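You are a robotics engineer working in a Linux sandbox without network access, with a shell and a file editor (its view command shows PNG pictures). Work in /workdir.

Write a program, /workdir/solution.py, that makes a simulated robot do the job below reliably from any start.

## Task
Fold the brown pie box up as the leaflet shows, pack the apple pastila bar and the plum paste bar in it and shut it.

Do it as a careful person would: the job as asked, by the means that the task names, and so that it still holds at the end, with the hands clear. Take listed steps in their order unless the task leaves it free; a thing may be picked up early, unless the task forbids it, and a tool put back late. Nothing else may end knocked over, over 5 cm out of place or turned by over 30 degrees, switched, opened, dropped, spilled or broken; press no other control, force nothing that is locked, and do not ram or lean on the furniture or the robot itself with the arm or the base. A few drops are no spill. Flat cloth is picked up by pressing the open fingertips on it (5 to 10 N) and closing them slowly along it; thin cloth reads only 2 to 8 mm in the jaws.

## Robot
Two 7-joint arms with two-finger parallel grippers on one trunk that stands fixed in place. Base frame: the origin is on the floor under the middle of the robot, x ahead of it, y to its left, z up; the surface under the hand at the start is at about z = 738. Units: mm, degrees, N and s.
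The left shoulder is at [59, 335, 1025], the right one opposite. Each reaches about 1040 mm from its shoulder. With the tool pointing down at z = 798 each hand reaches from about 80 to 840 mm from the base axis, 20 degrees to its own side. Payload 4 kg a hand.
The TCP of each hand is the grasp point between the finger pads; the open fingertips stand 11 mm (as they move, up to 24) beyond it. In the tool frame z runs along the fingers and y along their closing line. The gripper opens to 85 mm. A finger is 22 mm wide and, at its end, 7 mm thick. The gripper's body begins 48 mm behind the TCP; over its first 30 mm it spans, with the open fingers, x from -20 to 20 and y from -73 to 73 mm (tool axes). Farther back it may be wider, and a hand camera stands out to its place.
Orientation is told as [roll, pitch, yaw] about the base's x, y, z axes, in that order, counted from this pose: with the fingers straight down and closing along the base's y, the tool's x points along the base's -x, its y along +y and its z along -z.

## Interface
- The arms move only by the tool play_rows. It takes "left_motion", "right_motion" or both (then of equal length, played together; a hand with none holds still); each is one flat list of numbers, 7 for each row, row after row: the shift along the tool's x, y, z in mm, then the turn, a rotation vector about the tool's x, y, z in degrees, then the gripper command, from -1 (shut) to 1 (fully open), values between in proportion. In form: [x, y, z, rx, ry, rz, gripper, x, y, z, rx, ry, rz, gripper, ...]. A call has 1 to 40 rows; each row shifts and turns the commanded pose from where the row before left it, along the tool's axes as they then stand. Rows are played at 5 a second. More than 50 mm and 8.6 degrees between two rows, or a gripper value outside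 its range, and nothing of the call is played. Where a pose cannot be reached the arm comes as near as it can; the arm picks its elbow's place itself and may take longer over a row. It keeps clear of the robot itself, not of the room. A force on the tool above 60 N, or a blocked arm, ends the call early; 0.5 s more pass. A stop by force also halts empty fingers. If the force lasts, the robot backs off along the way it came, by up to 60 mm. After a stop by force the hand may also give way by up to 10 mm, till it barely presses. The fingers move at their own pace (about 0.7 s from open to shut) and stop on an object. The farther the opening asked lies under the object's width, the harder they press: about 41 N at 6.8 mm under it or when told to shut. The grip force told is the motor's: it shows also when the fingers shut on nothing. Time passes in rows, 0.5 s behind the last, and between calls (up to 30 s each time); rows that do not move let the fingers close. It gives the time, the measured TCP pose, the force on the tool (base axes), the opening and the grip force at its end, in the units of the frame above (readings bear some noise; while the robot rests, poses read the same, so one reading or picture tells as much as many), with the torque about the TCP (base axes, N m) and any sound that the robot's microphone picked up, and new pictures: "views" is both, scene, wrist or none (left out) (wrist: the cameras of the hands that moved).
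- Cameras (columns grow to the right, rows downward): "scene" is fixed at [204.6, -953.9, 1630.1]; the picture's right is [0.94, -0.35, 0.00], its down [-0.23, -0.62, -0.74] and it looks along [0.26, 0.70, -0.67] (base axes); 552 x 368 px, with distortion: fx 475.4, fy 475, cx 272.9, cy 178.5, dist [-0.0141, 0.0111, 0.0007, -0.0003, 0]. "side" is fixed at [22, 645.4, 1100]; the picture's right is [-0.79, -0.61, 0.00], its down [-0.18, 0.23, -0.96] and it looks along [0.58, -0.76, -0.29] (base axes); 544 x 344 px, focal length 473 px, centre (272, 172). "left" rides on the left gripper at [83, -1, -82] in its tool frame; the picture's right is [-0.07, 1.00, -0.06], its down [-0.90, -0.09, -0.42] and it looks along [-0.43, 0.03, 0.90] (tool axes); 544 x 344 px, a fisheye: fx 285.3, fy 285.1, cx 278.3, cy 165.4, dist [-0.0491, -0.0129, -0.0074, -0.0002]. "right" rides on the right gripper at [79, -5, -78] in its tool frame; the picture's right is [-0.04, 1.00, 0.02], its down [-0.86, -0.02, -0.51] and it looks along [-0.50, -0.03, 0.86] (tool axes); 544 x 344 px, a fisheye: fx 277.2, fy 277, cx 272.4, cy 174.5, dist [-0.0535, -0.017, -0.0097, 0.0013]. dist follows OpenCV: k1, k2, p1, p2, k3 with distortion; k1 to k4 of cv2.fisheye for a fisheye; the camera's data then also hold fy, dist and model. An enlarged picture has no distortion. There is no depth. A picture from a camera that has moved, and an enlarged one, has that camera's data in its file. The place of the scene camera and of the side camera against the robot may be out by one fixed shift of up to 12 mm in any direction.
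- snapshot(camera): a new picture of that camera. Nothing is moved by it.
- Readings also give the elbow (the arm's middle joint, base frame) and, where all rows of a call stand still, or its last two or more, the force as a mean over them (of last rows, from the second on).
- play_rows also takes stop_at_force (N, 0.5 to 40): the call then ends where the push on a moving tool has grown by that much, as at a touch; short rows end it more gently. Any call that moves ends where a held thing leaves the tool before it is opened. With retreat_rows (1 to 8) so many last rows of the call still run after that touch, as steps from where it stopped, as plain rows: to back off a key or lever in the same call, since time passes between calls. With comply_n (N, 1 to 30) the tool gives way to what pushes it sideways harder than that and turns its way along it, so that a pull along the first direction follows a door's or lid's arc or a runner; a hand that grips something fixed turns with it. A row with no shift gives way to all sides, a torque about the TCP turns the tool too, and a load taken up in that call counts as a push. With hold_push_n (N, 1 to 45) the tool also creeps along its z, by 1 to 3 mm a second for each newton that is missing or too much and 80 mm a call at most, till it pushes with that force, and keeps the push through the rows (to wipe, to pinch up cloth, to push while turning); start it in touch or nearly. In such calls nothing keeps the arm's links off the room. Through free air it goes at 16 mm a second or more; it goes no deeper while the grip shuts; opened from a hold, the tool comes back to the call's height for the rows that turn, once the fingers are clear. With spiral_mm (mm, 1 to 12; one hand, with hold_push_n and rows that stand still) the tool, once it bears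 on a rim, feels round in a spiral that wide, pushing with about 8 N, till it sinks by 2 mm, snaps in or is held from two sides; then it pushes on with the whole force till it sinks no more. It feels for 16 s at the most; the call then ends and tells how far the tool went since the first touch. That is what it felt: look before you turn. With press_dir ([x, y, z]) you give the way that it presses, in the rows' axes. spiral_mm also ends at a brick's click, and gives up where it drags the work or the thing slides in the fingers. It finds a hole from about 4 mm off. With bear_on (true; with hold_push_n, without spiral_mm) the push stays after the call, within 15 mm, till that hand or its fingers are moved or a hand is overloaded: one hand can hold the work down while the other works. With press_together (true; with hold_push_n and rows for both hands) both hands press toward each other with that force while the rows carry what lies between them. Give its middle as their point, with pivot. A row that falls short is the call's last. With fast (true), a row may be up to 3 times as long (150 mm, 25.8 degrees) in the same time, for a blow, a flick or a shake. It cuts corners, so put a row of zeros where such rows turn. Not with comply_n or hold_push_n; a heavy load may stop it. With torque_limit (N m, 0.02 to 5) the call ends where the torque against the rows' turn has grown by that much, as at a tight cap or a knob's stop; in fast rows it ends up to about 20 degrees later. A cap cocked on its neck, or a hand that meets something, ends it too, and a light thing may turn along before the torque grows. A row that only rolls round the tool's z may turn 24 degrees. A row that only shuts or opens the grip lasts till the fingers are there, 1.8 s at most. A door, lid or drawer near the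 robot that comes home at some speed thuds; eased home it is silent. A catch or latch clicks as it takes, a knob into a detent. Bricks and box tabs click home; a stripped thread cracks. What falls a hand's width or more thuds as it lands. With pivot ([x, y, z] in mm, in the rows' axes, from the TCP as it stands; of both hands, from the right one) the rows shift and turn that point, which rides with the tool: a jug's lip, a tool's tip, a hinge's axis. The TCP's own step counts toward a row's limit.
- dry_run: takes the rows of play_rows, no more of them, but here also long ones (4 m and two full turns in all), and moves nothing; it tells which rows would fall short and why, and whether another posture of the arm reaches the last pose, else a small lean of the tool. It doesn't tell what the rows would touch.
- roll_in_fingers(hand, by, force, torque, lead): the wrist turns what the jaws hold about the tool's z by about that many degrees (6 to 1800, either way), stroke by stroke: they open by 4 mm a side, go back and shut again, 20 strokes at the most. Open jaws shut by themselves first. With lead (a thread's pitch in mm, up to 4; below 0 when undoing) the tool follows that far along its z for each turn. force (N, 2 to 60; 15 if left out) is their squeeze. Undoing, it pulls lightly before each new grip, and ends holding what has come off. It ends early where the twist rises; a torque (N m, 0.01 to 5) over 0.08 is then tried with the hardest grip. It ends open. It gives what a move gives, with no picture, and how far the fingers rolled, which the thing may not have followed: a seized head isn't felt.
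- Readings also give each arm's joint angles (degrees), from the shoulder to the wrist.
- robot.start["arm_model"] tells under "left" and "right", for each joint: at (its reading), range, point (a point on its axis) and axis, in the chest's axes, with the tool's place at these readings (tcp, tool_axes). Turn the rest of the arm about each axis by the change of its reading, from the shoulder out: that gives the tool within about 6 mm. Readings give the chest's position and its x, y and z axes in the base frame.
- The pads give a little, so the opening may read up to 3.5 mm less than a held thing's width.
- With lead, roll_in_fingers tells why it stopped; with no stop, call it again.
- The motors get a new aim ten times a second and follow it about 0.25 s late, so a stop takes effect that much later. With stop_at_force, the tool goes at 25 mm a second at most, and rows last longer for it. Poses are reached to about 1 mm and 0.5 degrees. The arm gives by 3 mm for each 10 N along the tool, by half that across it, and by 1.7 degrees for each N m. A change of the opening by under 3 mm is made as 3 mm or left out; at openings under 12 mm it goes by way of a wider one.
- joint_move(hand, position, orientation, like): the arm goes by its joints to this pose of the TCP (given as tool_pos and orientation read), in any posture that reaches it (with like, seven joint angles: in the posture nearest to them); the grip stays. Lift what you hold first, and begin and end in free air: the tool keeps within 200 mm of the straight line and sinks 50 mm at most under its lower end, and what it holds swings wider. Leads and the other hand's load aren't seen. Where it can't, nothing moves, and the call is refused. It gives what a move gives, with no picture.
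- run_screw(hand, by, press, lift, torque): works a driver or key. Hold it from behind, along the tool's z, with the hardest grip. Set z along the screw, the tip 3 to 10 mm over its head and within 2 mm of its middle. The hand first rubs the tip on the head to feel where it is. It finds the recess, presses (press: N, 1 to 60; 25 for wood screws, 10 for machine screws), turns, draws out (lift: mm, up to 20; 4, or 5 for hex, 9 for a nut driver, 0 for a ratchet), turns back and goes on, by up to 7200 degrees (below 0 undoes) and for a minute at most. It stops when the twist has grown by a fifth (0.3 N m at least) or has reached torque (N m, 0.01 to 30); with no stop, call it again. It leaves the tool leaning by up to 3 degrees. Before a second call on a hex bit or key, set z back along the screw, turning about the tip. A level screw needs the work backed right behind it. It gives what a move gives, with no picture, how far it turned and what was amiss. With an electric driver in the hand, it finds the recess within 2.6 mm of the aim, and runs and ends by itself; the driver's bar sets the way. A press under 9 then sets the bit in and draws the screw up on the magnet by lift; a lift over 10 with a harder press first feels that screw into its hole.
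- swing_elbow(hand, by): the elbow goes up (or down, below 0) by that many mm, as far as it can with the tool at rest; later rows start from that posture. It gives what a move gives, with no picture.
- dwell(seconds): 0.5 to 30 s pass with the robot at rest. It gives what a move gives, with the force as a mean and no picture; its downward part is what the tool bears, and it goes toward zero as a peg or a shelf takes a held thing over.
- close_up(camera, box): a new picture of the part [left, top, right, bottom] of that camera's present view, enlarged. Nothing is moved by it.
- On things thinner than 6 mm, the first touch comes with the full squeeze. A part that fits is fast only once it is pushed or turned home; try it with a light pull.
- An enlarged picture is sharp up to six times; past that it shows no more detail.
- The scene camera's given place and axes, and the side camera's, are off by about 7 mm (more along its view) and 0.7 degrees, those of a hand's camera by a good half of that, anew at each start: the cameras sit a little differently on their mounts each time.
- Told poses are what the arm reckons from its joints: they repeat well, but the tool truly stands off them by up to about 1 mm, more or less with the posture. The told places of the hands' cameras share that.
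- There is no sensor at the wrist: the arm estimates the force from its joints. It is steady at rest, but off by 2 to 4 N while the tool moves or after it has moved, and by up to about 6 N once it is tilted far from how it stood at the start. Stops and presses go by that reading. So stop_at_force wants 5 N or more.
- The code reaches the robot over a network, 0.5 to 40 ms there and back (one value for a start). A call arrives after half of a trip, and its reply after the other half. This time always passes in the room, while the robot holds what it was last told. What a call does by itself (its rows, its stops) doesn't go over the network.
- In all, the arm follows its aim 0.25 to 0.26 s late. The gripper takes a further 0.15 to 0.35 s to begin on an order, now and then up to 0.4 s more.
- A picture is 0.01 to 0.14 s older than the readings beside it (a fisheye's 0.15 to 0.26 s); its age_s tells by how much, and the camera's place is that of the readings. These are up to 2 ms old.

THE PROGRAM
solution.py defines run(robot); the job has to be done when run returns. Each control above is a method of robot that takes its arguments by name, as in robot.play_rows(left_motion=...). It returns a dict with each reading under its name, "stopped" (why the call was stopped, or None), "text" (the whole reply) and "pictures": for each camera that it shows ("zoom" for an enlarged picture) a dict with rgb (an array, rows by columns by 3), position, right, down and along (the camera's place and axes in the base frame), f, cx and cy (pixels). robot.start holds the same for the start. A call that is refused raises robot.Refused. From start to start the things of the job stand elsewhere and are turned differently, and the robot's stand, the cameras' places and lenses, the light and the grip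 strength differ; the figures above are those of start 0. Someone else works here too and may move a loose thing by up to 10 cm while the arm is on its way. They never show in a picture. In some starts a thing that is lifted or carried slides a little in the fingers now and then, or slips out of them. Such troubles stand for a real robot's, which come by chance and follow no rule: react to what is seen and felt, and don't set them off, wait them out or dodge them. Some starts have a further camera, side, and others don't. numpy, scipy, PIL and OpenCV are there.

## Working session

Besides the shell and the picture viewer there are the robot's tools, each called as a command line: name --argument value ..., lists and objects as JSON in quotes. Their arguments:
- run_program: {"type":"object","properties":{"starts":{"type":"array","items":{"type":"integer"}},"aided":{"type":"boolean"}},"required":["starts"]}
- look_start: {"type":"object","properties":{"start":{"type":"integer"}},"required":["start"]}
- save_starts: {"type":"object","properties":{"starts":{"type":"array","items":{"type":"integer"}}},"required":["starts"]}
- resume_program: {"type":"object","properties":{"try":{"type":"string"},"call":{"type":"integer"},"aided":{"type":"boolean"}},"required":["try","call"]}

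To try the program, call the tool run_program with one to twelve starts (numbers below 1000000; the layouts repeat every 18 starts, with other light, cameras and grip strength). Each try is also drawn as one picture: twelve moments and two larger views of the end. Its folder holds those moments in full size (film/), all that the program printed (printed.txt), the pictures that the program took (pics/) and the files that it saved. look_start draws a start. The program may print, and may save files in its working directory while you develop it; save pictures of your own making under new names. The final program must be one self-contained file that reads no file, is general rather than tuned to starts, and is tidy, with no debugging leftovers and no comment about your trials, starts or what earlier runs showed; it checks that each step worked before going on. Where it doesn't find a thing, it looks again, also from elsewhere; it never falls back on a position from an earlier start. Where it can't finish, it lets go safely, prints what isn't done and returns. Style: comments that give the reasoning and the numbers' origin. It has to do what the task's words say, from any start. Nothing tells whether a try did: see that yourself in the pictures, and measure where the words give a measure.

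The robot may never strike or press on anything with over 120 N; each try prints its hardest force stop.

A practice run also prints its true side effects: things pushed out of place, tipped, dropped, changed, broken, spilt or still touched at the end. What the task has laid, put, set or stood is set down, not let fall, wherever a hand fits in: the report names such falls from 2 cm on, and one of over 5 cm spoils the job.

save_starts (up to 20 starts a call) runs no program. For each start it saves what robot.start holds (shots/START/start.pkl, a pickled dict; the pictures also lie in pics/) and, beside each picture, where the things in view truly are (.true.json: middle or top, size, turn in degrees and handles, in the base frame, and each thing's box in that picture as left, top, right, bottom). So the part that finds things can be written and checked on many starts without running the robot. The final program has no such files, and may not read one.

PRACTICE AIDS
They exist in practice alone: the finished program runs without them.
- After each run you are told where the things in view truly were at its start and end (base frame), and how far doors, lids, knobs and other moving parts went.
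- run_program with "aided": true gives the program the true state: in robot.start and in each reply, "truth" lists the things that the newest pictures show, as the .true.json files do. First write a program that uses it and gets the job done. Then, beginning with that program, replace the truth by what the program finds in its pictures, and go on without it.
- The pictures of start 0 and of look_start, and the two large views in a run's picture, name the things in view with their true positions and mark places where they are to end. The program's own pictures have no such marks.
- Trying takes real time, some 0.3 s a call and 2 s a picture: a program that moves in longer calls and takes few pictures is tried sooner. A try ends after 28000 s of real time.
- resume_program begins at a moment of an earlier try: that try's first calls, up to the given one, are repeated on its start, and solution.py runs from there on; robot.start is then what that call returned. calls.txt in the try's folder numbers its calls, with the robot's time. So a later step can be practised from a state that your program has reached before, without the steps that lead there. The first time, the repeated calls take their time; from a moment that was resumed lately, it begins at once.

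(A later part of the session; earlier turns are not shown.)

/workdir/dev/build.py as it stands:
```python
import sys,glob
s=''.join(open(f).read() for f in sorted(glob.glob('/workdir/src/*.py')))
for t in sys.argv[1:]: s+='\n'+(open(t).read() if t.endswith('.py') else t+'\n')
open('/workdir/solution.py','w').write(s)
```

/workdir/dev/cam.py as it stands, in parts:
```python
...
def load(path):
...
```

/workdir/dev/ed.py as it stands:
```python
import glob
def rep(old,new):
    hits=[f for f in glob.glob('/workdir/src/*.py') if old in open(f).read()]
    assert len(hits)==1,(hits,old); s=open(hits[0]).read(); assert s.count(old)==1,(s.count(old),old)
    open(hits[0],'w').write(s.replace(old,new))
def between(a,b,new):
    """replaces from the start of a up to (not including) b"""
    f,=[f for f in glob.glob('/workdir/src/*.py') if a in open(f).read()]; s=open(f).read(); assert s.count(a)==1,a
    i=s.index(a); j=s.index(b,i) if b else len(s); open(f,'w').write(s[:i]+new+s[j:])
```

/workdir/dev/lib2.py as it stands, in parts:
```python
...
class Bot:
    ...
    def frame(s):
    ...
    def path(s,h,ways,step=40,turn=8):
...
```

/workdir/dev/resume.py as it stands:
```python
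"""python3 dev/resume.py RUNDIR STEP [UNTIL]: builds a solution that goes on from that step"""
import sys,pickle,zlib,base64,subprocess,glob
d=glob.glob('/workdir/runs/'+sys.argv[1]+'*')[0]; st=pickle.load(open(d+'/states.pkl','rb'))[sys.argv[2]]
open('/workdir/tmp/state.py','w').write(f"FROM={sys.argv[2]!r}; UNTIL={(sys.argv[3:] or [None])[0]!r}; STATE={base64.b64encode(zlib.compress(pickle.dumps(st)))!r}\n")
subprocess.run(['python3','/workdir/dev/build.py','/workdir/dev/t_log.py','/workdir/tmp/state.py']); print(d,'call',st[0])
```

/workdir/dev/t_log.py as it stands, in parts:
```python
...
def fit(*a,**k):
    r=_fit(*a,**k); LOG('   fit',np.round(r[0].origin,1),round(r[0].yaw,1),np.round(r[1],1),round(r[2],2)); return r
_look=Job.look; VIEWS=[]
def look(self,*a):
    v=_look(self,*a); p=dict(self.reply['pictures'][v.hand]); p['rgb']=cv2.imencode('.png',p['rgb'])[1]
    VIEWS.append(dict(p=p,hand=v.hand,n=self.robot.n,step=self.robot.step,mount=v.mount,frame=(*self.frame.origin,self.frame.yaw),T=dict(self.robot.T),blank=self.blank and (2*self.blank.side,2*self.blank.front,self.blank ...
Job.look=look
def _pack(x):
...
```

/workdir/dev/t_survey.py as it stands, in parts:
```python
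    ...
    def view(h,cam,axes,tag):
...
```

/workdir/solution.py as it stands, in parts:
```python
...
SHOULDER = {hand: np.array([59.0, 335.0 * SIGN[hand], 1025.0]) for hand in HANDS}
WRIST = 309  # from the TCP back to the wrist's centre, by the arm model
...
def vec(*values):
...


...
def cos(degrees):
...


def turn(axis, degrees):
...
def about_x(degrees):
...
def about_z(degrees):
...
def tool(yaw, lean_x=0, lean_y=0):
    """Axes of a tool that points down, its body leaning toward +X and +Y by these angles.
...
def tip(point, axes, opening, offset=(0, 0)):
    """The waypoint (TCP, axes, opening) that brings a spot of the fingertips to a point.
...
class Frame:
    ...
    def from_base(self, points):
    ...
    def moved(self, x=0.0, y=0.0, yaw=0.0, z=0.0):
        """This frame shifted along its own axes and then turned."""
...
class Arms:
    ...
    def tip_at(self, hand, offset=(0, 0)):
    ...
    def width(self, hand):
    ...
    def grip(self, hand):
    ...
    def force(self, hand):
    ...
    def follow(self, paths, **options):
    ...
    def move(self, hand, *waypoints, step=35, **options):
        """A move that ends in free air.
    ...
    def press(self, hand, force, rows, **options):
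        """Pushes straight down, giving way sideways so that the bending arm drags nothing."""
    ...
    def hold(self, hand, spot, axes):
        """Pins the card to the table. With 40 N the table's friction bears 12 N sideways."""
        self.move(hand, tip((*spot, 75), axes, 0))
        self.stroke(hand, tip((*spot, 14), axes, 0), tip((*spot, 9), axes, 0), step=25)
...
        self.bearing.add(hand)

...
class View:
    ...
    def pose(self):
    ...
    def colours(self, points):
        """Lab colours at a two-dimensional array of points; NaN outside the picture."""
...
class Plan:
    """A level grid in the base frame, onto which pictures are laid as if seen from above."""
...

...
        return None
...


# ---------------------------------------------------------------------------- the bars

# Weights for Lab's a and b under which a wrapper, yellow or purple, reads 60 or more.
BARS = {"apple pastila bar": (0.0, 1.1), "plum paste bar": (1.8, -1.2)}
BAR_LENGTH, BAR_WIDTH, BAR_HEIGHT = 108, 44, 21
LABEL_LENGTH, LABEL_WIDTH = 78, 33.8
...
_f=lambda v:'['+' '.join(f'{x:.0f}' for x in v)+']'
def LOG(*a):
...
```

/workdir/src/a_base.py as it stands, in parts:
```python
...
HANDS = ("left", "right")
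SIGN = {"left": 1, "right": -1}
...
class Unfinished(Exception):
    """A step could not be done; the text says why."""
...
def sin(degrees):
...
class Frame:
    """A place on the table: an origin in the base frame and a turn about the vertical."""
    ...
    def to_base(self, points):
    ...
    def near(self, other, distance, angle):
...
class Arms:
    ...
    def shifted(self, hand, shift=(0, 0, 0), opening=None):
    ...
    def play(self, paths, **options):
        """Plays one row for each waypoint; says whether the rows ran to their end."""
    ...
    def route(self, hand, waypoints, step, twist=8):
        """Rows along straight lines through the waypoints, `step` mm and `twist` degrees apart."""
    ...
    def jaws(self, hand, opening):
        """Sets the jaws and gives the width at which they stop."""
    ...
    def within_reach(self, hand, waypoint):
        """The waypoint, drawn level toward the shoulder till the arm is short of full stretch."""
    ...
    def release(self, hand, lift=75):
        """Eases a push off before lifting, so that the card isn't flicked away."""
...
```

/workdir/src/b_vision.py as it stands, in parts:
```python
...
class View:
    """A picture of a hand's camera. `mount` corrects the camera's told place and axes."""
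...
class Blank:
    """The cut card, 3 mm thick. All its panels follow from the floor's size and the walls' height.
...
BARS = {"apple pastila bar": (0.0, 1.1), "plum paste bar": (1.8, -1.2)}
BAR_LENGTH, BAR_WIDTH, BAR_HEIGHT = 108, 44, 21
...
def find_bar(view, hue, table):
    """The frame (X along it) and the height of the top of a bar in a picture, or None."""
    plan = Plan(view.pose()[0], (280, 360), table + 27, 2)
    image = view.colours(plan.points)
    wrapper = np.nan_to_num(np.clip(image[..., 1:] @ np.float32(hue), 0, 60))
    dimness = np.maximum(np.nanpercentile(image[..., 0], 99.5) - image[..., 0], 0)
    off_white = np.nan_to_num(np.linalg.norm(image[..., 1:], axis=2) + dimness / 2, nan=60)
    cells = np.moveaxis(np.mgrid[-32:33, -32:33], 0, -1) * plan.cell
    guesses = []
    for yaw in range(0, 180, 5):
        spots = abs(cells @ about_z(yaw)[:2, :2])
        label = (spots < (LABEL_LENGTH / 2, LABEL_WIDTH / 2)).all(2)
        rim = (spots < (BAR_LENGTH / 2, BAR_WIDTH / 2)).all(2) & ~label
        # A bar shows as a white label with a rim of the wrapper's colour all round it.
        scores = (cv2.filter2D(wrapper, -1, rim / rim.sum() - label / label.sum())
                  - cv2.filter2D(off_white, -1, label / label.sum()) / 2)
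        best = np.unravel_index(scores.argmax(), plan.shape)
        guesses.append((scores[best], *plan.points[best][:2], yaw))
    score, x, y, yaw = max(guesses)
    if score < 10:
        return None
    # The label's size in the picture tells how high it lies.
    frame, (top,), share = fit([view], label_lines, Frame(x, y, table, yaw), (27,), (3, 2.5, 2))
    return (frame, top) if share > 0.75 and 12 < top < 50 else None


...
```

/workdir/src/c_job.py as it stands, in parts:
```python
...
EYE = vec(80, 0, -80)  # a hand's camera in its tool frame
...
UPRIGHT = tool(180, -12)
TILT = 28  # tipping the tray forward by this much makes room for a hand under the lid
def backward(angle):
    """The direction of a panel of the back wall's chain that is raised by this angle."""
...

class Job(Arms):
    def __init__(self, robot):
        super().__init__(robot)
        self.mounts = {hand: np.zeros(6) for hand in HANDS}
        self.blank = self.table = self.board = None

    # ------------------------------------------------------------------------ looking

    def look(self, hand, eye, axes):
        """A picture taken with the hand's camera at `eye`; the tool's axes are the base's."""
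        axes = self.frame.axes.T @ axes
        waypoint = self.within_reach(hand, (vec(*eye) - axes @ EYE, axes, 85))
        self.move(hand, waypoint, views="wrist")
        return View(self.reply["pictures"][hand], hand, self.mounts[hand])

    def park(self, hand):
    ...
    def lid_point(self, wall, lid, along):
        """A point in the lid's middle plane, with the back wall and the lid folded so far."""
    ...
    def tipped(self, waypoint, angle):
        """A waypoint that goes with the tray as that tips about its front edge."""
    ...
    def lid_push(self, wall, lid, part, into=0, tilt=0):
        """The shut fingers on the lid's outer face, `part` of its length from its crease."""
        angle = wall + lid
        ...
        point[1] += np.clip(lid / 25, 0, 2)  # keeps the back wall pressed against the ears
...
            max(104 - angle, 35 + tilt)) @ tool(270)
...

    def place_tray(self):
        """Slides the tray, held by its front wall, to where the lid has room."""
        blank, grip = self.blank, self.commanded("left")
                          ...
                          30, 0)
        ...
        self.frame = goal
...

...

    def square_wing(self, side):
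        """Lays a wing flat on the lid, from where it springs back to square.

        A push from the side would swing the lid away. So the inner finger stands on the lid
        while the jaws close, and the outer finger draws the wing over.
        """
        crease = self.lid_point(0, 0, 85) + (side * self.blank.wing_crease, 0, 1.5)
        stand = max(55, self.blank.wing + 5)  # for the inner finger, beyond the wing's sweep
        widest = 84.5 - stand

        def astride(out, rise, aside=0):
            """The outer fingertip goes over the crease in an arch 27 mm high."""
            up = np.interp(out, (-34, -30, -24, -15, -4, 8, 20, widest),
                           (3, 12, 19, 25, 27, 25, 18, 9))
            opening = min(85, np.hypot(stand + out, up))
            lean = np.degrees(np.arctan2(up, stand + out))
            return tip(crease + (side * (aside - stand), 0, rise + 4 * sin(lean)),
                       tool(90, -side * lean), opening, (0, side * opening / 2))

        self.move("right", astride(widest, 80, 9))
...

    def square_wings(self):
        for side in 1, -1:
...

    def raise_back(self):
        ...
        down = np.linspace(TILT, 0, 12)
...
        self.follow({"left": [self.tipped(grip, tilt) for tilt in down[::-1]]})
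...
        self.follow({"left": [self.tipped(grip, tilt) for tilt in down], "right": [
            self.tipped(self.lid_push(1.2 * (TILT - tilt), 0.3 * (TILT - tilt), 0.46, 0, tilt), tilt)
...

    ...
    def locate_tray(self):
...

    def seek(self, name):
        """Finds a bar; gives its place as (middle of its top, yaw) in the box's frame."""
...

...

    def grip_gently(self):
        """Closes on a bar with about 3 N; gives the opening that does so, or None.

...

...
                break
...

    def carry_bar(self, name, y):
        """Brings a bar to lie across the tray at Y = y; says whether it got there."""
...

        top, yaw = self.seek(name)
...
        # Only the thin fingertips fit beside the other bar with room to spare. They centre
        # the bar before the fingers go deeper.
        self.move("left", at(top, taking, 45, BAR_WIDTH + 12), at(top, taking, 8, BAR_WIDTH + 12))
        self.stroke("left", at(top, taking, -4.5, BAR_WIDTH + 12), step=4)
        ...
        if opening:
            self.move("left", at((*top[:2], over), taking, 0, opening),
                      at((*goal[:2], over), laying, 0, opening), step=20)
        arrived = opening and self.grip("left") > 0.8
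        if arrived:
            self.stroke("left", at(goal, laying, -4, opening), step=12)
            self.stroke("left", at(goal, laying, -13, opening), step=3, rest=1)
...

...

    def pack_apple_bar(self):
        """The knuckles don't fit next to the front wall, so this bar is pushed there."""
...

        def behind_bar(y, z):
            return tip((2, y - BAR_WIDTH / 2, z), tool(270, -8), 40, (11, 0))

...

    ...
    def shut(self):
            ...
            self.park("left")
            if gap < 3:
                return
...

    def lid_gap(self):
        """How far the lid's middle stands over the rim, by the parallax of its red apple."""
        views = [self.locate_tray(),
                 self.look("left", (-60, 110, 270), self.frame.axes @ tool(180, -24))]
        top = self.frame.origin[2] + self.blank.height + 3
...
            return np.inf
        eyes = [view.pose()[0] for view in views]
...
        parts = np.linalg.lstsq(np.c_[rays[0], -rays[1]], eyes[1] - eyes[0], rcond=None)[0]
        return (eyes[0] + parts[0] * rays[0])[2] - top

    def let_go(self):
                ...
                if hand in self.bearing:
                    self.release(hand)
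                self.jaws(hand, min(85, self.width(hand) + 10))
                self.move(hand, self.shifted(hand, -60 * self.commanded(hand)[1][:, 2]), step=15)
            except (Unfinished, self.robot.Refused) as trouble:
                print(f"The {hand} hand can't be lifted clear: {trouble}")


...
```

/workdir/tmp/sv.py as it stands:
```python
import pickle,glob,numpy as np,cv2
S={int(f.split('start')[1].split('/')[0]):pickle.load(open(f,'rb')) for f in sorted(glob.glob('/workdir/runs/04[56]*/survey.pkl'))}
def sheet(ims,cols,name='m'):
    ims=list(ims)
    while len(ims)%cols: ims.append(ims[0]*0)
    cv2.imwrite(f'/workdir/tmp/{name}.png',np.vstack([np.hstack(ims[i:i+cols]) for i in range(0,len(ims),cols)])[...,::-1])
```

View /workdir/tmp/m.png

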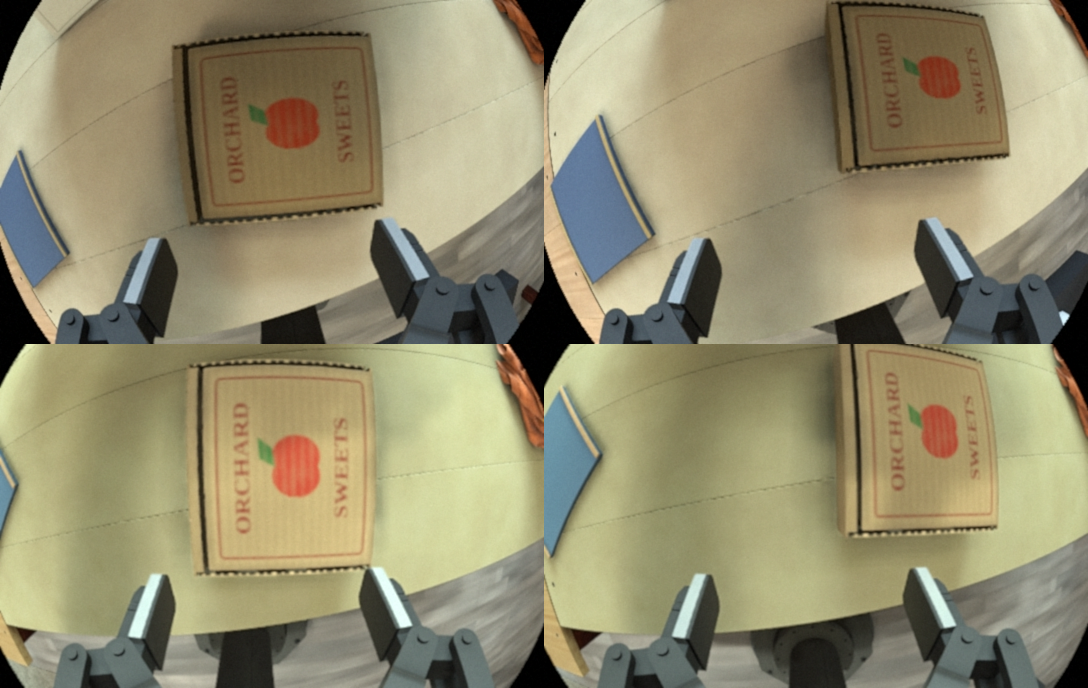

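```bash
cd /workdir && PYTHONPATH=dev python3 - <<'E'
from ed import *
between('''        plan = Plan(self.frame.origin, (90, 90), top, 1)''','''        parts = np.linalg.lstsq''','''        apples = [find_apple(view, Plan(self.frame.origin, (60, 60), top, 1)) for view in views]
        if any(apple is None for apple in apples):
            return np.inf
        eyes = [view.pose()[0] for view in views]
        rays = np.subtract(apples, eyes)
''')
rep('''

# ---------------------------------------------------------------------------- the bars

# Weights''','''

def find_apple(view, plan):
    """The middle of the red apple, 40 mm across, that is printed on the lid, or None."""
    red = cv2.GaussianBlur(np.nan_to_num(view.colours(plan.points)[..., 1]), (0, 0), 3)
    card, reddest = np.percentile(red, (50, 98))
    if reddest - card < 15:
        return None
    return plan.points[red > (card + reddest) / 2].mean(0)


# ---------------------------------------------------------------------------- the bars

# Weights''')
between('''        self.press(hand, 40, 16, bear_on=True)''','''        self.bearing.add(hand)''','''        # The arm counts as blocked where its shoulder bears about 30 N m.
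        lever = np.linalg.norm((self.aim[hand][0] - SHOULDER[hand])[:2]) / 1000
        self.press(hand, min(40, 25.5 / lever), 16, bear_on=True)
''')
rep('''        return tip(point, about_x(max(104 - angle, 35 + tilt)) @ tool(270), 0,
                   (11 if angle + tilt < 145 else -11, 0))
''','''        # The hand is swung 20 degrees toward the robot, which spares the wrist's joints.
        axes = turn(backward(angle + 90), -20 * cos(min(angle, 90))) @ about_x(
            max(104 - angle, 35 + tilt)) @ tool(270)
        return tip(point, axes, 0, (11 if angle + tilt < 145 else -11, 0))
''')
between('''        self.move("right", tip((-60, blank.back_end - 40, 120)''','''        self.follow({"left": [self.tipped(grip, tilt) for tilt in down], "right": [''','''        position, axes, _ = under = self.tipped(self.lid_push(-2, 0, 0.46, -14, TILT), TILT)
        self.move("right", tip((-40, blank.back_end - 10, 130), tool(180, -10, -35), 0),
                  (position - 145 * axes[:, 2], axes, 0))
        self.follow({"left": [self.tipped(grip, tilt) for tilt in down[::-1]]})
        self.stroke("right", under, self.tipped(self.lid_push(0, 0, 0.46, 0, TILT), TILT), step=20)
''')
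between('''    def carry_bar(self, name, y):''','''        # Only the thin fingertips''','''    def bar_leans(self, top, yaw):
        """How far the hand must lean along a bar, and at need across it, to reach it."""
        shoulder = self.frame.moved(*top[:2], yaw, top[2]).from_base(SHOULDER["left"])
        for along, across in (12, 0), (22, 0), (22, 3), (22, 6), (25, 10), (28, 15):
            leans = -along, across * np.sign(shoulder[1])
            if np.linalg.norm((0, 0, 70) - WRIST * tool(180, *leans)[:, 2] - shoulder) < 718:
                break
        return leans

    def carry_bar(self, name, y):
        """Brings a bar to lie across the tray at Y = y; says whether it got there."""
        def at(top, axes, rise, opening):
            return tip(vec(*top) + (0, 0, rise), axes, BAR_WIDTH)[0], axes, opening

        top, yaw = self.seek(name)
        along, across = self.bar_leans(top, yaw)
        taking, laying = about_z(yaw) @ tool(180, along, across), tool(180, along)
''')
s=open('src/c_job.py').read()
s=s.replace('at(top, yaw, ','at(top, taking, ').replace('at((*top[:2], over), yaw, 0','at((*top[:2], over), taking, 0').replace('at((*goal[:2], over), 0, 0','at((*goal[:2], over), laying, 0').replace('at(goal, 0, ','at(goal, laying, ')
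open('src/c_job.py','w').write(s)
E
cat > dev/t_wing.py <<'E'
_stroke=Job.stroke
def stroke(self,hand,*w,**k):
    if len(w)!=17: return _stroke(self,hand,*w,**k)
    for i in range(0,17,2):
        _stroke(self,hand,*w[i:i+2]); side=np.sign(w[0][0][0]); T=self.robot.T['brown pie box %s lid wing'%('left' if side>0 else 'right')]
        c=self.frame.from_base(T['pivot']); o=self.width(hand)/2
        rel=lambda p:_f(((p-c)*(side,1,1))[::2])
        LOG('WING a=%.0f'%T['now'],'crease',_f(c[::2]),'outer',rel(self.tip_at(hand,(0,-side*o))),'inner',rel(self.tip_at(hand,(0,side*o))),'F',_f(self.force(hand)),'Ty %.2f'%(self.frame.axes.T@self.reply['right_torque'])[1],'w %.0f/%.0f g%.0f'%(2*o,self.opening[hand],self.grip(hand)))
Job.stroke=stroke
E
python3 dev/resume.py 055_start6 square_wings raise_back; cat dev/t_wing.py >> solution.py; sed -n '/== place_tray/,+1p' runs/055_start1/log.txt | cut -c1-100
```

```text
/workdir/runs/055_start6 call 146
== place_tray
123 place_tray+8 | l p[-66 170 27] e[0 -1 -0] F[3 -1 -0] g9.5/15 | brown[-33 94 3 5 0]
```

resume_program --try "055_start6" --call 146 --aided true

```text
start 6: the program ran to its end; ended at 519 s after 32 calls; force stops 0; side effects: pie box front is still touched; pie box inner is still touched; picture: runs/056_start6/film.png
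truly, at the start (base frame, mm): brown pie box middle [443.0, -267.0, 739.0], turned 167.0 degrees; apple pastila bar middle [410.0, 18.0, 756.0], turned -79.0 degrees; brown pie box inside top [443.0, -269.0, 740.0], turned 167.0 degrees; plum paste bar middle [493.0, 55.0, 756.0], turned -77.0 degrees; brown pie box left back ear middle [521.0, -396.0, 739.0], turned to 0.0 degrees (shut 90.0, open 0.0); pie box leaflet middle [701.0, -343.0, 870.0], turned -105.0 degrees; brown pie box back wall middle [419.0, -375.0, 739.0], turned to -0.0 degrees (shut 90.0, open 0.0); brown pie box left side middle [545.0, -289.0, 739.0], turned to -0.0 degrees (shut 90.0, open 0.0); brown pie box left lid wing middle [486.0, -502.0, 739.0], turned to 0.0 degrees (shut 90.0, open 0.0); brown pie box lid middle [396.0, -478.0, 739.0], turned to 0.0 degrees (shut 90.0, open 0.0); brown pie box right back ear middle [318.0, -351.0, 739.0], turned to 0.0 degrees (shut 90.0, open 0.0); brown pie box left front ear middle [569.0, -182.0, 739.0], turned to -0.0 degrees (shut 90.0, open 0.0); sweets board middle [450.0, 27.0, 743.0], turned 3.0 degrees; brown pie box right lid wing middle [305.0, -461.0, 739.0], turned to 0.0 degrees (shut 90.0, open 0.0); brown pie box lid flap middle [374.0, -576.0, 739.0], turned to 0.0 degrees (shut 90.0, open 0.0); brown pie box right side middle [342.0, -244.0, 739.0], turned to -0.0 degrees (shut 90.0, open 0.0)
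truly, at the end (base frame, mm): brown pie box middle [495.0, -227.0, 739.0], turned 158.0 degrees; apple pastila bar middle [410.0, 18.0, 756.0], turned -79.0 degrees; brown pie box inside top [494.0, -229.0, 740.0], turned 158.0 degrees; plum paste bar middle [493.0, 55.0, 756.0], turned -77.0 degrees; brown pie box right front ear middle [481.0, -135.0, 766.0], turned to 89.6 degrees (shut 90.0, open 0.0); brown pie box wall top middle [525.0, -153.0, 793.0], turned to 93.5 degrees (shut 90.0, open 0.0); brown pie box front wall middle [526.0, -150.0, 766.0], turned to 89.6 degrees (shut 90.0, open 0.0); brown pie box inner wall middle [524.0, -156.0, 766.0], turned to 87.0 degrees (shut 90.0, open 0.0); brown pie box right side middle [424.0, -199.0, 766.0], turned to 89.8 degrees (shut 90.0, open 0.0); brown pie box left front ear middle [569.0, -170.0, 766.0], turned to 89.6 degrees (shut 90.0, open 0.0); brown pie box lid flap middle [381.0, -513.0, 758.0], turned to 53.8 degrees (shut 90.0, open 0.0); brown pie box left side middle [566.0, -256.0, 766.0], turned to 89.8 degrees (shut 90.0, open 0.0); brown pie box right back ear middle [421.0, -286.0, 766.0], turned to 87.5 degrees (shut 90.0, open 0.0); sweets board middle [450.0, 27.0, 743.0], turned 3.0 degrees; brown pie box right lid wing middle [345.0, -404.0, 760.0], turned to 86.8 degrees (shut 90.0, open 0.0); brown pie box left back ear middle [509.0, -321.0, 766.0], turned to 86.4 degrees (shut 90.0, open 0.0)
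truly, parts that move: brown pie box left back ear turns from 90 (shut) to 0 (open) degrees: 0 at the start, -78.6 to 149.1 on the way, 86.4 at the end; brown pie box back wall turns from 90 (shut) to 0 (open) degrees: -0 at the start, -2.2 to 4.4 on the way, 0.7 at the end; brown pie box left side turns from 90 (shut) to 0 (open) degrees: -0 at the start, -0 to 161.2 on the way, 89.8 at the end; brown pie box left lid wing turns from 90 (shut) to 0 (open) degrees: 0 at the start, 0 to 151.7 on the way, 81 at the end; brown pie box lid turns from 90 (shut) to 0 (open) degrees: 0 at the start, -2 to 7.4 on the way, -0.7 at the end; brown pie box right back ear turns from 90 (shut) to 0 (open) degrees: 0 at the start, -78.9 to 150.7 on the way, 87.5 at the end; brown pie box left front ear turns from 90 (shut) to 0 (open) degrees: -0 at the start, -78.9 to 150.1 on the way, 89.6 at the end; brown pie box right lid wing turns from 90 (shut) to 0 (open) degrees: 0 at the start, -0.9 to 156.4 on the way, 86.8 at the end
ns90 fs90 nfe90 ffe90 nbe88 fbe86 fw90 wt94 iw87 nw87 fwg81 flap54; FAILED raise_back call 178: an arm can't take a pose: right hand out of reach, approached as far as the arm can: row 19 (row 19: joint 2, 7 at its end (1 is at the shoulder); short by 1.0 mm and 3.0 degrees)
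```

```bash
cd /workdir && grep WING runs/056_start6/log.txt; grep raise_back runs/056_start6/log.txt | cut -c1-170
```

```text
WING a=72 crease [71 2] outer [25 6] inner [-55 -10] F [-1 1 4] Ty 0.02 w 81/79 g2
WING a=84 crease [69 2] outer [19 9] inner [-51 -11] F [-1 -2 3] Ty -0.04 w 73/73 g1
WING a=92 crease [67 2] outer [14 15] inner [-50 -11] F [1 -1 3] Ty -0.04 w 69/67 g2
WING a=98 crease [63 2] outer [12 17] inner [-45 -11] F [1 -2 5] Ty -0.20 w 63/61 g0
WING a=109 crease [63 2] outer [4 17] inner [-44 -11] F [1 -0 6] Ty 0.15 w 56/54 g1
WING a=119 crease [62 2] outer [-1 14] inner [-43 -11] F [-0 -0 8] Ty -0.02 w 49/47 g2
WING a=121 crease [58 2] outer [-2 12] inner [-37 -9] F [2 3 10] Ty -0.27 w 41/38 g4
WING a=152 crease [58 2] outer [-7 6] inner [-35 -7] F [4 2 17] Ty -0.67 w 31/27 g8
WING a=144 crease [58 2] outer [-9 6] inner [-34 2] F [1 -1 37] Ty -0.88 w 26/21 g15
WING a=75 crease [-73 2] outer [22 7] inner [-58 -10] F [0 -0 5] Ty -0.06 w 81/79 g3
WING a=87 crease [-70 2] outer [16 10] inner [-54 -11] F [-2 -2 5] Ty -0.14 w 73/73 g3
WING a=97 crease [-66 2] outer [12 14] inner [-47 -10] F [-5 -1 4] Ty -0.27 w 64/67 g0
WING a=102 crease [-64 2] outer [9 16] inner [-47 -11] F [-3 -2 4] Ty -0.00 w 63/61 g1
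WING a=110 crease [-61 2] outer [4 16] inner [-45 -12] F [-3 -1 6] Ty -0.02 w 57/54 g1
WING a=121 crease [-61 2] outer [-3 14] inner [-45 -12] F [-2 -2 6] Ty 0.09 w 49/47 g1
WING a=141 crease [-59 2] outer [-8 11] inner [-42 -11] F [-6 -2 9] Ty 0.19 w 41/38 g4
WING a=156 crease [-58 2] outer [-9 7] inner [-40 -8] F [-12 -3 20] Ty 0.73 w 34/27 g13
WING a=154 crease [-58 2] outer [-11 6] inner [-40 1] F [-14 -5 42] Ty 1.20 w 29/21 g26
== raise_back
178 raise_back+5 | r p[-41 -336 133] e[5 -12 4] F[-1 -1 1] g0.0/26 | right hand out of reach, approached as far as the arm can: row 19 (row 19: joint 2, 7 at its end (1 i
```

```bash
cd /workdir
cat dev/kin.py | head -50; python3 - <<'E'
import pickle
s=pickle.load(open('/workdir/shots/0/start.pkl','rb')); m=s['arm_model']['right']; print([j['range'] for j in (m['joints'] if 'joints' in m else m)])
E
tail -n 2 runs/056_start6/calls.txt | cut -c1-300
```

```text
import numpy as np, pickle
from scipy.spatial.transform import Rotation as Rot
class Arm:
    def __init__(s,start,h):
        m=start['arm_model'][h]; s.at=np.array(m['at']); s.range=np.array(m['range'])
        C=np.array(start['chest axes']).T; c=np.array(start['chest position'])
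        s.pt=np.array(m['point'])@C.T+c; s.ax=np.array(m['axis'])@C.T; s.tcp=C@np.array(m['tcp'])+c; s.R=C@np.array(m['tool_axes']).T
    def fk(s,q):
        Q=np.eye(3); t=np.zeros(3); P=[];A=[]
        Rs=Rot.from_rotvec(s.ax*np.radians(np.asarray(q)-s.at)[:,None]).as_matrix()
        for p,a,R in zip(s.pt,s.ax,Rs):
            P.append(Q@p+t); A.append(Q@a); t=t+Q@(p-R@p); Q=Q@R
        P,A=np.array(P),np.array(A); p=Q@s.tcp+t
        return p,Q@s.R,np.vstack([np.cross(A,p-P).T,A.T]),P
177 514.8 s play_rows
178 519.2 s play_rowsTraceback (most recent call last):
  File "<stdin>", line 2, in <module>
TypeError: string indices must be integers, not 'str'
```

```bash
cd /workdir/tmp && cat > ik.py <<'E'
from core import *
sys.path.insert(0,'/workdir/dev'); from kin import Arm
st=pickle.load(open('/workdir/shots/0/start.pkl','rb')); ARM={h:Arm(st,h) for h in HANDS}
def ik(h,F,wp,swivel=0):
    """joint angles with the elbow swung outward by swivel from straight up"""
    A=ARM[h]; p=F.to_base(wp[0]); R=F.axes@wp[1]; w=p-WRIST*R[:,2]-SHOULDER[h]; d=np.linalg.norm(w); u=w/d
    n=np.cross(u,(0,0,1)); n=turn(u,-SIGN[h]*swivel)@(n/np.linalg.norm(n)); az=np.degrees(np.arctan2(w[1],w[0])); best=None
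    def res(q):
        a,b,_,P=A.fk(q); return np.r_[a-p,Rotation.from_matrix(b.T@R).as_rotvec()*300,(P[3]-SHOULDER[h])@n]
    for j5 in(0,90,-90):
        r=least_squares(res,[-SIGN[h]*az,40,0,80,j5,60,0],bounds=([-400,-20,-200,0,-400,0,-400],[400,170,200,180,400,180,400]))
        if best is None or r.cost<best.cost: best=r
        if r.cost<1: break
    return np.round((best.x+180)%360-180),round(d),round(best.cost)
if __name__=='__main__':
    print(ARM['right'].range.T)
    J=object.__new__(Job); J.blank=Blank(153,167,54)
    for F in Frame(494,-228,737,-22),Frame(540,-130,738,-14),Frame(613,-93,738,-2):
      for psi in -20,0,20:
        p,ax,_=J.tipped(J.lid_push(-2,0,.46,-14,TILT),TILT); ax=turn(backward(116),20+psi)@ax
        print(F.yaw,psi,*[ik('right',F,(p-b*ax[:,2],ax),s)[0][[1,4,5,6]] for b in(145,0) for s in (0,40)])
E
python3 ik.py
```

```text
[[-175. -126. -175.    2. -175. -117. -175.]
 [ 175.  126.  175.  145.  175.  117.  175.]]
-22.0 -20 [  59.  -48.   88. -179.] [ 69. -24.  66. 151.] [  62.  -68.   79. -167.] [ 72. -46.  46. 170.]
-22.0 0 [ 63. -42. 102. 161.] [ 72. -18.  85. 134.] [ 62. -54.  86. 171.] [ 72. -27.  62. 143.]
-22.0 20 [ 72. -39. 118. 145.] [ 79. -15. 108. 123.] [ 66. -43.  99. 155.] [ 75. -18.  82. 128.]
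-14.0 -20 [  58.  -58.   86. -179.] [ 69. -34.  58. 154.] [  62.  -79.   80. -169.] [ 72. -61.  44. 177.]
-14.0 0 [ 63. -50.  99. 157.] [ 72. -24.  80. 133.] [ 62. -62.  86. 167.] [ 72. -35.  59. 143.]
-14.0 20 [ 74. -47. 118. 138.] [ 80. -19. 106. 119.] [ 68. -51.  99. 149.] [ 76. -23.  81. 126.]
-2.0 -20 [ 64. -65.  93. 162.] [ 73. -35.  70. 142.] [ 65. -78.  84. 168.] [ 74. -50.  55. 153.]
-2.0 0 [ 76. -59. 112. 135.] [ 81. -27.  99. 121.] [ 71. -64.  97. 146.] [ 78. -32.  77. 129.]
-2.0 20 [  95. -178.  133.  100.] [  95. -170.  132.  100.] [ 83. -58. 117. 126.] [ 87. -25. 106. 114.]
```

```bash
cd /workdir && PYTHONPATH=dev python3 - <<'E'
from ed import *
between('''        # The hand is swung 20 degrees''','''
    def place_tray''','''        return tip(point, about_x(max(104 - angle, 35 + tilt)) @ tool(270), 0,
                   (11 if angle + tilt < 145 else -11, 0))
''')
rep("(position - 145 * axes[:, 2], axes, 0))","(position - (0.54 * blank.lid + blank.flap + 8) * axes[:, 2], axes, 0))")
between('    def square_wing(self, side):','    def square_wings(self):','''    def square_wing(self, side):
        """Lays a wing flat on the lid, from where it springs back to square."""
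        crease = self.lid_point(0, 0, 78) + (side * self.blank.wing_crease, 0, 0)
        radius, give = self.blank.wing - 12, 17  # the lid swings aside by `give` under the push

        def pad(out, z):
            return tip(crease + (side * out, 0, z), tool(90), 36, (0, -18 * side))

        def arc(*angles):
            return [pad(radius * cos(a) - give, radius * sin(a)) for a in angles]

        self.move("right", pad(radius + 10, 85))
        self.stroke("right", pad(radius + 10, radius - 5), step=15)
        self.stroke("right", pad(radius - 8, radius - 5), pad(4, radius),
                    *arc(90, 110, 130, 150, 170), pad(-radius - give, -1), step=5, rest=6)
        self.stroke("right", *arc(150, 120), pad(0, radius), pad(16, radius), step=8)
        self.move("right", pad(16, 85))

''')
E
python3 dev/resume.py 055_start6 square_wings
```

```text
/workdir/runs/055_start6 call 146
```

resume_program --try "055_start6" --call 146 --aided true

```text
start 6: the program ran to its end; ended at 677 s after 77 calls; force stops 0; side effects: none; picture: runs/057_start6/film.png
truly, at the start (base frame, mm): brown pie box middle [443.0, -267.0, 739.0], turned 167.0 degrees; apple pastila bar middle [410.0, 18.0, 756.0], turned -79.0 degrees; brown pie box inside top [443.0, -269.0, 740.0], turned 167.0 degrees; plum paste bar middle [493.0, 55.0, 756.0], turned -77.0 degrees; brown pie box left back ear middle [521.0, -396.0, 739.0], turned to 0.0 degrees (shut 90.0, open 0.0); pie box leaflet middle [701.0, -343.0, 870.0], turned -105.0 degrees; brown pie box back wall middle [419.0, -375.0, 739.0], turned to -0.0 degrees (shut 90.0, open 0.0); brown pie box left side middle [545.0, -289.0, 739.0], turned to -0.0 degrees (shut 90.0, open 0.0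); brown pie box left lid wing middle [486.0, -502.0, 739.0], turned to 0.0 degrees (shut 90.0, open 0.0); brown pie box lid middle [396.0, -478.0, 739.0], turned to 0.0 degrees (shut 90.0, open 0.0); brown pie box right back ear middle [318.0, -351.0, 739.0], turned to 0.0 degrees (shut 90.0, open 0.0); brown pie box left front ear middle [569.0, -182.0, 739.0], turned to -0.0 degrees (shut 90.0, open 0.0); sweets board middle [450.0, 27.0, 743.0], turned 3.0 degrees; brown pie box right lid wing middle [305.0, -461.0, 739.0], turned to 0.0 degrees (shut 90.0, open 0.0); brown pie box lid flap middle [374.0, -576.0, 739.0], turned to 0.0 degrees (shut 90.0, open 0.0); brown pie box right side middle [342.0, -244.0, 739.0], turned to -0.0 degrees (shut 90.0, open 0.0)
truly, at the end (base frame, mm): brown pie box middle [496.0, -224.0, 739.0], turned 158.0 degrees; apple pastila bar middle [515.0, -187.0, 751.0], turned -21.0 degrees; brown pie box inside top [495.0, -226.0, 740.0], turned 158.0 degrees; plum paste bar middle [492.0, -243.0, 751.0], turned -21.0 degrees; brown pie box back wall middle [465.0, -303.0, 766.0], turned to 87.8 degrees (shut 90.0, open 0.0); brown pie box left back ear middle [510.0, -316.0, 766.0], turned to 89.5 degrees (shut 90.0, open 0.0); brown pie box right back ear middle [422.0, -281.0, 766.0], turned to 89.5 degrees (shut 90.0, open 0.0); brown pie box lid middle [493.0, -230.0, 791.0], turned to 93.5 degrees (shut 90.0, open 0.0); pie box leaflet middle [701.0, -343.0, 870.0], turned -105.0 degrees; brown pie box left lid wing middle [560.0, -254.0, 770.0], turned to 94.3 degrees (shut 90.0, open 0.0); brown pie box left side middle [567.0, -252.0, 766.0], turned to 89.8 degrees (shut 90.0, open 0.0); brown pie box right lid wing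 middle [429.0, -202.0, 770.0], turned to 94.3 degrees (shut 90.0, open 0.0); brown pie box right side middle [424.0, -196.0, 766.0], turned to 89.8 degrees (shut 90.0, open 0.0); orange t-shirt middle [441.0, -793.0, 769.0], its own corners (two of the hem, then the upper outer ends) [[438.0, -872.0, 739.0], [436.0, -799.0, 739.0], [543.0, -753.0, 738.0], [359.0, -840.0, 738.0]], the middle of its top edge [471.0, -712.0, 742.0], 21% lying open; brown pie box wall top middle [526.0, -149.0, 793.0], turned to 92.1 degrees (shut 90.0, open 0.0); brown pie box lid flap middle [523.0, -157.0, 767.0], turned to 86.3 degrees (shut 90.0, open 0.0)
truly, parts that move: brown pie box left back ear turns from 90 (shut) to 0 (open) degrees: 0 at the start, 0 to 90.1 on the way, 89.5 at the end; brown pie box back wall turns from 90 (shut) to 0 (open) degrees: -0 at the start, -0 to 90.5 on the way, 87.8 at the end; brown pie box left side turns from 90 (shut) to 0 (open) degrees: -0 at the start, -0 to 89.8 on the way, 89.8 at the end; brown pie box left lid wing turns from 90 (shut) to 0 (open) degrees: 0 at the start, 0 to 172 on the way, 94.3 at the end; brown pie box lid turns from 90 (shut) to 0 (open) degrees: 0 at the start, -2 to 93.5 on the way, 93.5 at the end; brown pie box right back ear turns from 90 (shut) to 0 (open) degrees: 0 at the start, 0 to 90.1 on the way, 89.5 at the end; brown pie box left front ear turns from 90 (shut) to 0 (open) degrees: -0 at the start, -0 to 90 on the way, 89.6 at the end; brown pie box right lid wing turns from 90 (shut) to 0 (open) degrees: 0 at the start, 0 to 172 on the way, 94.3 at the end
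gap 0.2; ns90 fs90 nfe90 ffe90 nbe87 fbe86 fw90 wt94 iw87 nw95 fwg94 flap54; bw39 lid6; bw88 lid94 flap86; DONE
```

```bash
cd /workdir && grep -e 'square_wing+1[35]' -e raise_back+ runs/057_start6/log.txt | cut -c1-150; sed -n '/== shut/,$p' runs/057_start6/log.txt | cut -c1-150
```

```text
149 square_wing+13 | r p[7 -216 6] e[3 -0 5] F[1 -3 12] g36.7/2 | bw=-0 lid=0 nw=55 fwg=172 brown[-5 -2 2 -3 0]
150 square_wing+15 | r p[70 -216 35] e[0 0 -1] F[-2 -0 0] g36.0/0 | fwg=95 brown[0 1 2 -0 0]
154 square_wing+13 | r p[-4 -216 7] e[0 0 6] F[-6 -1 18] g37.1/4 | nw=172 brown[6 3 2 3 0]
155 square_wing+15 | r p[-70 -217 35] e[0 -1 0] F[-0 -1 1] g36.0/0 | nw=95 brown[1 1 2 -0 0]
157 raise_back+5 | r p[-1 -321 139] e[-1 0 -1] F[-1 -2 0] g0.0/29 |
158 raise_back+7 | l p[-33 94 28] e[-0 -1 1] F[1 2 4] g9.5/34 | brown[1 10 40 -0 28]
159 raise_back+8 | r p[0 -179 127] e[0 -1 -1] F[-1 -2 1] g0.0/28 | bw=2
160 raise_back+9 | l p[-34 81 30] e[-1 -0 2] F[0 2 5] g9.5/35 | r p[1 -190 68] e[1 -1 -0] F[-2 -2 0] g0.0/25 | bw=36 lid=2 brown[1 2 2 -0 0]
161 raise_back+14 | r p[1 -66 119] e[1 -1 -1] F[1 -2 0] g0.0/25 | fbe=90 bw=90 lid=20
162 raise_back+14 | r p[1 -204 47] e[0 -1 -0] F[-0 -2 1] g0.0/28 | bw=39 lid=7
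163 raise_back+15 | r p[0 -333 123] e[0 -0 1] F[-1 -2 0] g0.0/28 | fbe=87
164 raise_back+16 | l p[-34 80 30] e[-1 -1 0] F[2 2 2] g30.3/0 | wt=92
165 raise_back+17 | l p[-34 80 120] e[-1 -2 1] F[2 1 0] g30.3/0 |
== shut
206 locate+7 | l p[-48 20 159] e[-0 0 1] F[0 2 3] g85.3/0 |
   fit [ 494.2 -224.5  736.7] -21.5 [] 0.97
   fit [ 494.2 -224.5  736.7] -21.5 [] 0.97
207 shut+6 | l p[0 105 23] e[0 0 -1] F[0 -0 2] g60.5/0 |
208 shut+8 | l p[-1 93 24] e[-1 -0 -0] F[-0 1 3] g60.5/0 |
209 shut+22 | r p[-0 -203 46] e[-0 -1 -0] F[-1 -2 0] g0.0/28 |
210 shut+24 | r p[1 -58 115] e[1 -0 -1] F[-1 -3 -0] g0.0/25 | nbe=90 fbe=90 bw=90 lid=27
211 shut+24 | r p[0 2 98] e[0 0 -1] F[-3 -3 1] g0.0/25 | lid=65
212 shut+26 | l p[0 136 92] e[0 1 -0] F[-0 -1 2] g24.5/0 |
213 shut+28 | l p[0 83 61] e[0 3 3] F[-0 5 7] g24.5/0 | flap=97
214 shut+31 | l p[1 84 61] e[0 0 3] F[1 2 6] g24.5/0 | r p[-0 14 81] e[-0 -0 0] F[-0 -2 3] g0.0/25 | lid=78 flap=101
215 shut+33 | l p[-0 155 88] e[-0 0 0] F[-0 1 1] g24.5/0 | lid=80 flap=96
216 shut+34 | r p[-0 17 75] e[-0 0 -1] F[-1 -2 1] g0.0/25 | bw=87 lid=85 flap=92
217 shut+37 | r p[0 21 61] e[0 -0 -1] F[-1 0 0] g0.0/25 | lid=94 flap=86
218 shut+38 | r p[0 21 212] e[0 -0 -2] F[-1 -0 0] g0.0/28 |
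219 park+1 | r p[35 -261 282] e[0 0 -0] F[-1 -1 1] g85.3/0 |
220 shut+40 |
221 locate+7 | l p[-49 20 159] e[-1 -0 0] F[0 1 0] g84.7/0 |
   fit [ 494.9 -223.9  736.7] -21.5 [] 0.68
   fit [ 488.8 -227.2  736.7] -21.0 [] 0.37
   fit [ 494.7 -227.3  736.7] -17.9 [] 0.32
   fit [ 496.1 -231.7  736.7] -21.6 [] 0.34
   fit [ 493.1 -228.5  736.7] -21.5 [] 0.51
   fit [ 488.8 -227.3  736.7] -21.0 [] 0.35
   fit [ 490.9 -228.1  736.7] -22.8 [] 0.43
   fit [ 488.8 -227.3  736.7] -20.9 [] 0.35
   fit [ 493.5 -226.8  736.7] -17.5 [] 0.37
   fit [ 489.  -227.   736.7] -21.1 [] 0.51
222 lid_gap+3 | l p[-96 111 154] e[-0 1 -0] F[1 2 1] g84.7/0 |
   gap 0.2046727402862416
223 park+1 | l p[-279 538 282] e[2 0 -0] F[1 1 1] g84.7/0 |
```

```bash
cd /workdir; PYTHONPATH=dev python3 - <<'E'
from ed import *
rep('''    def look(self, hand, eye, axes):''','''    def view_from(self, hand, *waypoints, **options):
        self.move(hand, *waypoints, views="wrist", **options)
        return View(self.reply["pictures"][hand], hand, self.mounts[hand])

    def look(self, hand, eye, axes):''')
rep('''        waypoint = self.within_reach(hand, (vec(*eye) - axes @ EYE, axes, 85))
        self.move(hand, waypoint, views="wrist")
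        return View(self.reply["pictures"][hand], hand, self.mounts[hand])
''','''        return self.view_from(hand, self.within_reach(hand, (vec(*eye) - axes @ EYE, axes, 85)))
''')
between('''        views = [self.locate_tray(),''','''        top = self.frame.origin[2] + self.blank.height + 3''','''        views = [self.look("left", (-20, y, 270), self.frame.axes @ tool(180, -22))
                 for y in (0, 130)]
''')
rep("            if gap < 3:","            if gap < 4:")
rep("        self.blank = self.table = self.board = None\n","        self.blank = self.table = self.board = None\n        self.carrying = False\n")
between('''    def seek(self, name):''','''    def grip_gently(self):''','''    def sight(self, name, view):
        """A bar's frame, with the origin in the middle of its top, if the picture shows it.

        Of its two ways round, that one is taken whose X points away from the left shoulder.
        """
        bar = find_bar(view, BARS[name], self.frame.origin[2])
        if bar is None:
            return None
        out = bar.origin - SHOULDER["left"]
        middle = (np.degrees(np.arctan2(out[1], out[0])) * 3 + self.frame.yaw) / 4
        return Frame(*bar.origin, (bar.yaw - middle + 90) % 180 + middle - 90)

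    def seek(self, name, bar=None):
        """Looks round for a bar, unless it has been sighted, and then at it from close by."""
        board = self.frame.from_base(self.board)
        eyes = [board + (*shift, 380) for shift in ((0, 0), (150, 0), (-130, 0), (0, 200), (0, -150))]
        for eye in eyes + [vec(20, 60, 330)] + eyes[:1]:
            bar = bar or self.sight(name, self.look("left", eye, tool(180, -24)))
            if bar:
                eye = self.frame.from_base(bar.to_base((0, 0, 110) + UPRIGHT @ EYE))
                bar = self.sight(name, self.look("left", eye, bar.axes @ UPRIGHT))
            if bar:
                return bar
        raise Unfinished(f"the {name} can't be found")

''')
between('''    def bar_leans(self, top, yaw):''','''    def pack_apple_bar(self):''','''    def astride(self, bar, leans, rise, opening):
        """The jaws across a bar, their tips `rise` over its top."""
        axes = about_z(bar.yaw - self.frame.yaw) @ tool(180, *leans)
        return tip(self.frame.from_base(bar.origin) + (0, 0, rise), axes, BAR_WIDTH)[0], axes, opening

    def pick_bar(self, name, bar, leans):
        """Grips a bar if it still lies there; gives the opening that holds it, or None."""
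        def at(rise, play):
            return self.astride(bar, leans, rise, BAR_WIDTH + play)

        now = self.sight(name, self.view_from("left", at(70, 12), at(25, 12)))
        if not (now and now.near(bar, 7, 4)):
            return None
        bar = now
        # Only the thin fingertips fit beside the other bar with room to spare. They centre
        # the bar before the fingers go deeper.
        self.stroke("left", at(-4.5, 12), step=5)
        self.jaws("left", BAR_WIDTH + 3)
        self.stroke("left", at(-14, 3), step=4)
        return self.grip_gently()

    def lay_bar(self, bar, leans, opening, y):
        """Carries the gripped bar low over the table and the front wall, and sets it down."""
        def at(y, top):
            return self.astride(self.frame.moved(0, y, 0, top), (leans[0], 0), -14, opening)

        low, high = 40 + BAR_HEIGHT, self.blank.height + 14 + BAR_HEIGHT
        before_wall = self.blank.front + 50
        start = self.frame.from_base(bar.origin)
        if start[1] > before_wall + 20:
            way = [self.astride(bar, leans, low - start[2] - 14, opening), at(before_wall, low),
                   at(before_wall - 15, high)]
        else:
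            way = [self.astride(bar, leans, high - start[2] - 14, opening)]
        view = self.view_from("left", *way, at(y, high), step=20)
        fit([view], self.blank.rim, self.frame, spans=(4, 2.5))
        if self.grip("left") > 0.8:
            self.stroke("left", at(y, 14 + BAR_HEIGHT), step=12)
            self.stroke("left", at(y, 3.5 + BAR_HEIGHT), step=3, rest=1)

    def pack(self, name, y):
        """Lays a bar across the tray at Y = y, clear of where the wings will come down."""
        self.locate_tray()
        bar = None
        for _ in range(6):
            bar = self.seek(name, bar)
            leans = bar_leans(bar)
            opening = self.pick_bar(name, bar, leans)
            if opening:
                self.carrying = True
                self.lay_bar(bar, leans, opening, y)
                self.carrying = False
            self.jaws("left", BAR_WIDTH + 4)
            self.move("left", self.within_reach("left", self.shifted("left", (0, 0, 70))), step=15)
            bar = self.sight(name, self.locate_tray())
            if bar:
                miss = abs(self.frame.from_base(bar.origin) - (0, y, 3 + BAR_HEIGHT))
                room = max(4, self.blank.wing_crease - 7 - BAR_LENGTH / 2)
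                if (miss < (room, 7, 8)).all() and abs(sin(bar.yaw - self.frame.yaw)) < sin(7):
                    return
        raise Unfinished(f"the {name} can't be laid in the box")

''')
rep('''

class Job(Arms):''','''

def bar_leans(bar):
    """How far the left hand must lean along a bar, and at need across it, to reach it."""
    shoulder = bar.from_base(SHOULDER["left"])
    for along, across in (12, 0), (22, 0), (22, 3), (22, 6), (25, 10), (28, 15):
        leans = -along, across * np.sign(shoulder[1])
        if np.linalg.norm((0, 0, 70) - WRIST * tool(180, *leans)[:, 2] - shoulder) < 718:
            break
    return leans


class Job(Arms):''')
rep('''    """The frame (X along it) and the height of the top of a bar in a picture, or None."""''','''    """The frame of a bar's top (X along it) in a picture, or None."""''')
rep("    return (frame, top) if share > 0.75 and 12 < top < 50 else None","    return frame.moved(z=top) if share > 0.75 and 12 < top < 58 else None")
rep('''                    self.release(hand)
                self.jaws(hand, min(85''','''                    self.release(hand)
                if hand == "left" and self.carrying:
                    down = self.shifted(hand, (0, 0, 8 - self.tip_at(hand)[2]))
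                    self.play({hand: self.route(hand, [down], 2)}, stop_at_force=5)
                self.jaws(hand, min(85''')
rep("return tip((2, y - BAR_WIDTH / 2, z), tool(270, -8), 40, (11, 0))","return tip((0, y - BAR_WIDTH / 2, z), tool(270, -8), 40, (11, 0))")
E
sed -i 's/^_look=Job.look; VIEWS/_look=Job.view_from; VIEWS/; s/^def look(self,\*a):/def view_from(self,*a,**k):/; s/v=_look(self,\*a);/v=_look(self,*a,**k);/; s/^Job.look=look/Job.view_from=view_from/; s/'"'look','both'"'/'"'look','view_from','both'"'/' dev/t_log.py; python3 dev/build.py dev/t_log.py; python3 -c "import solution"
```

```text
(no output)
```

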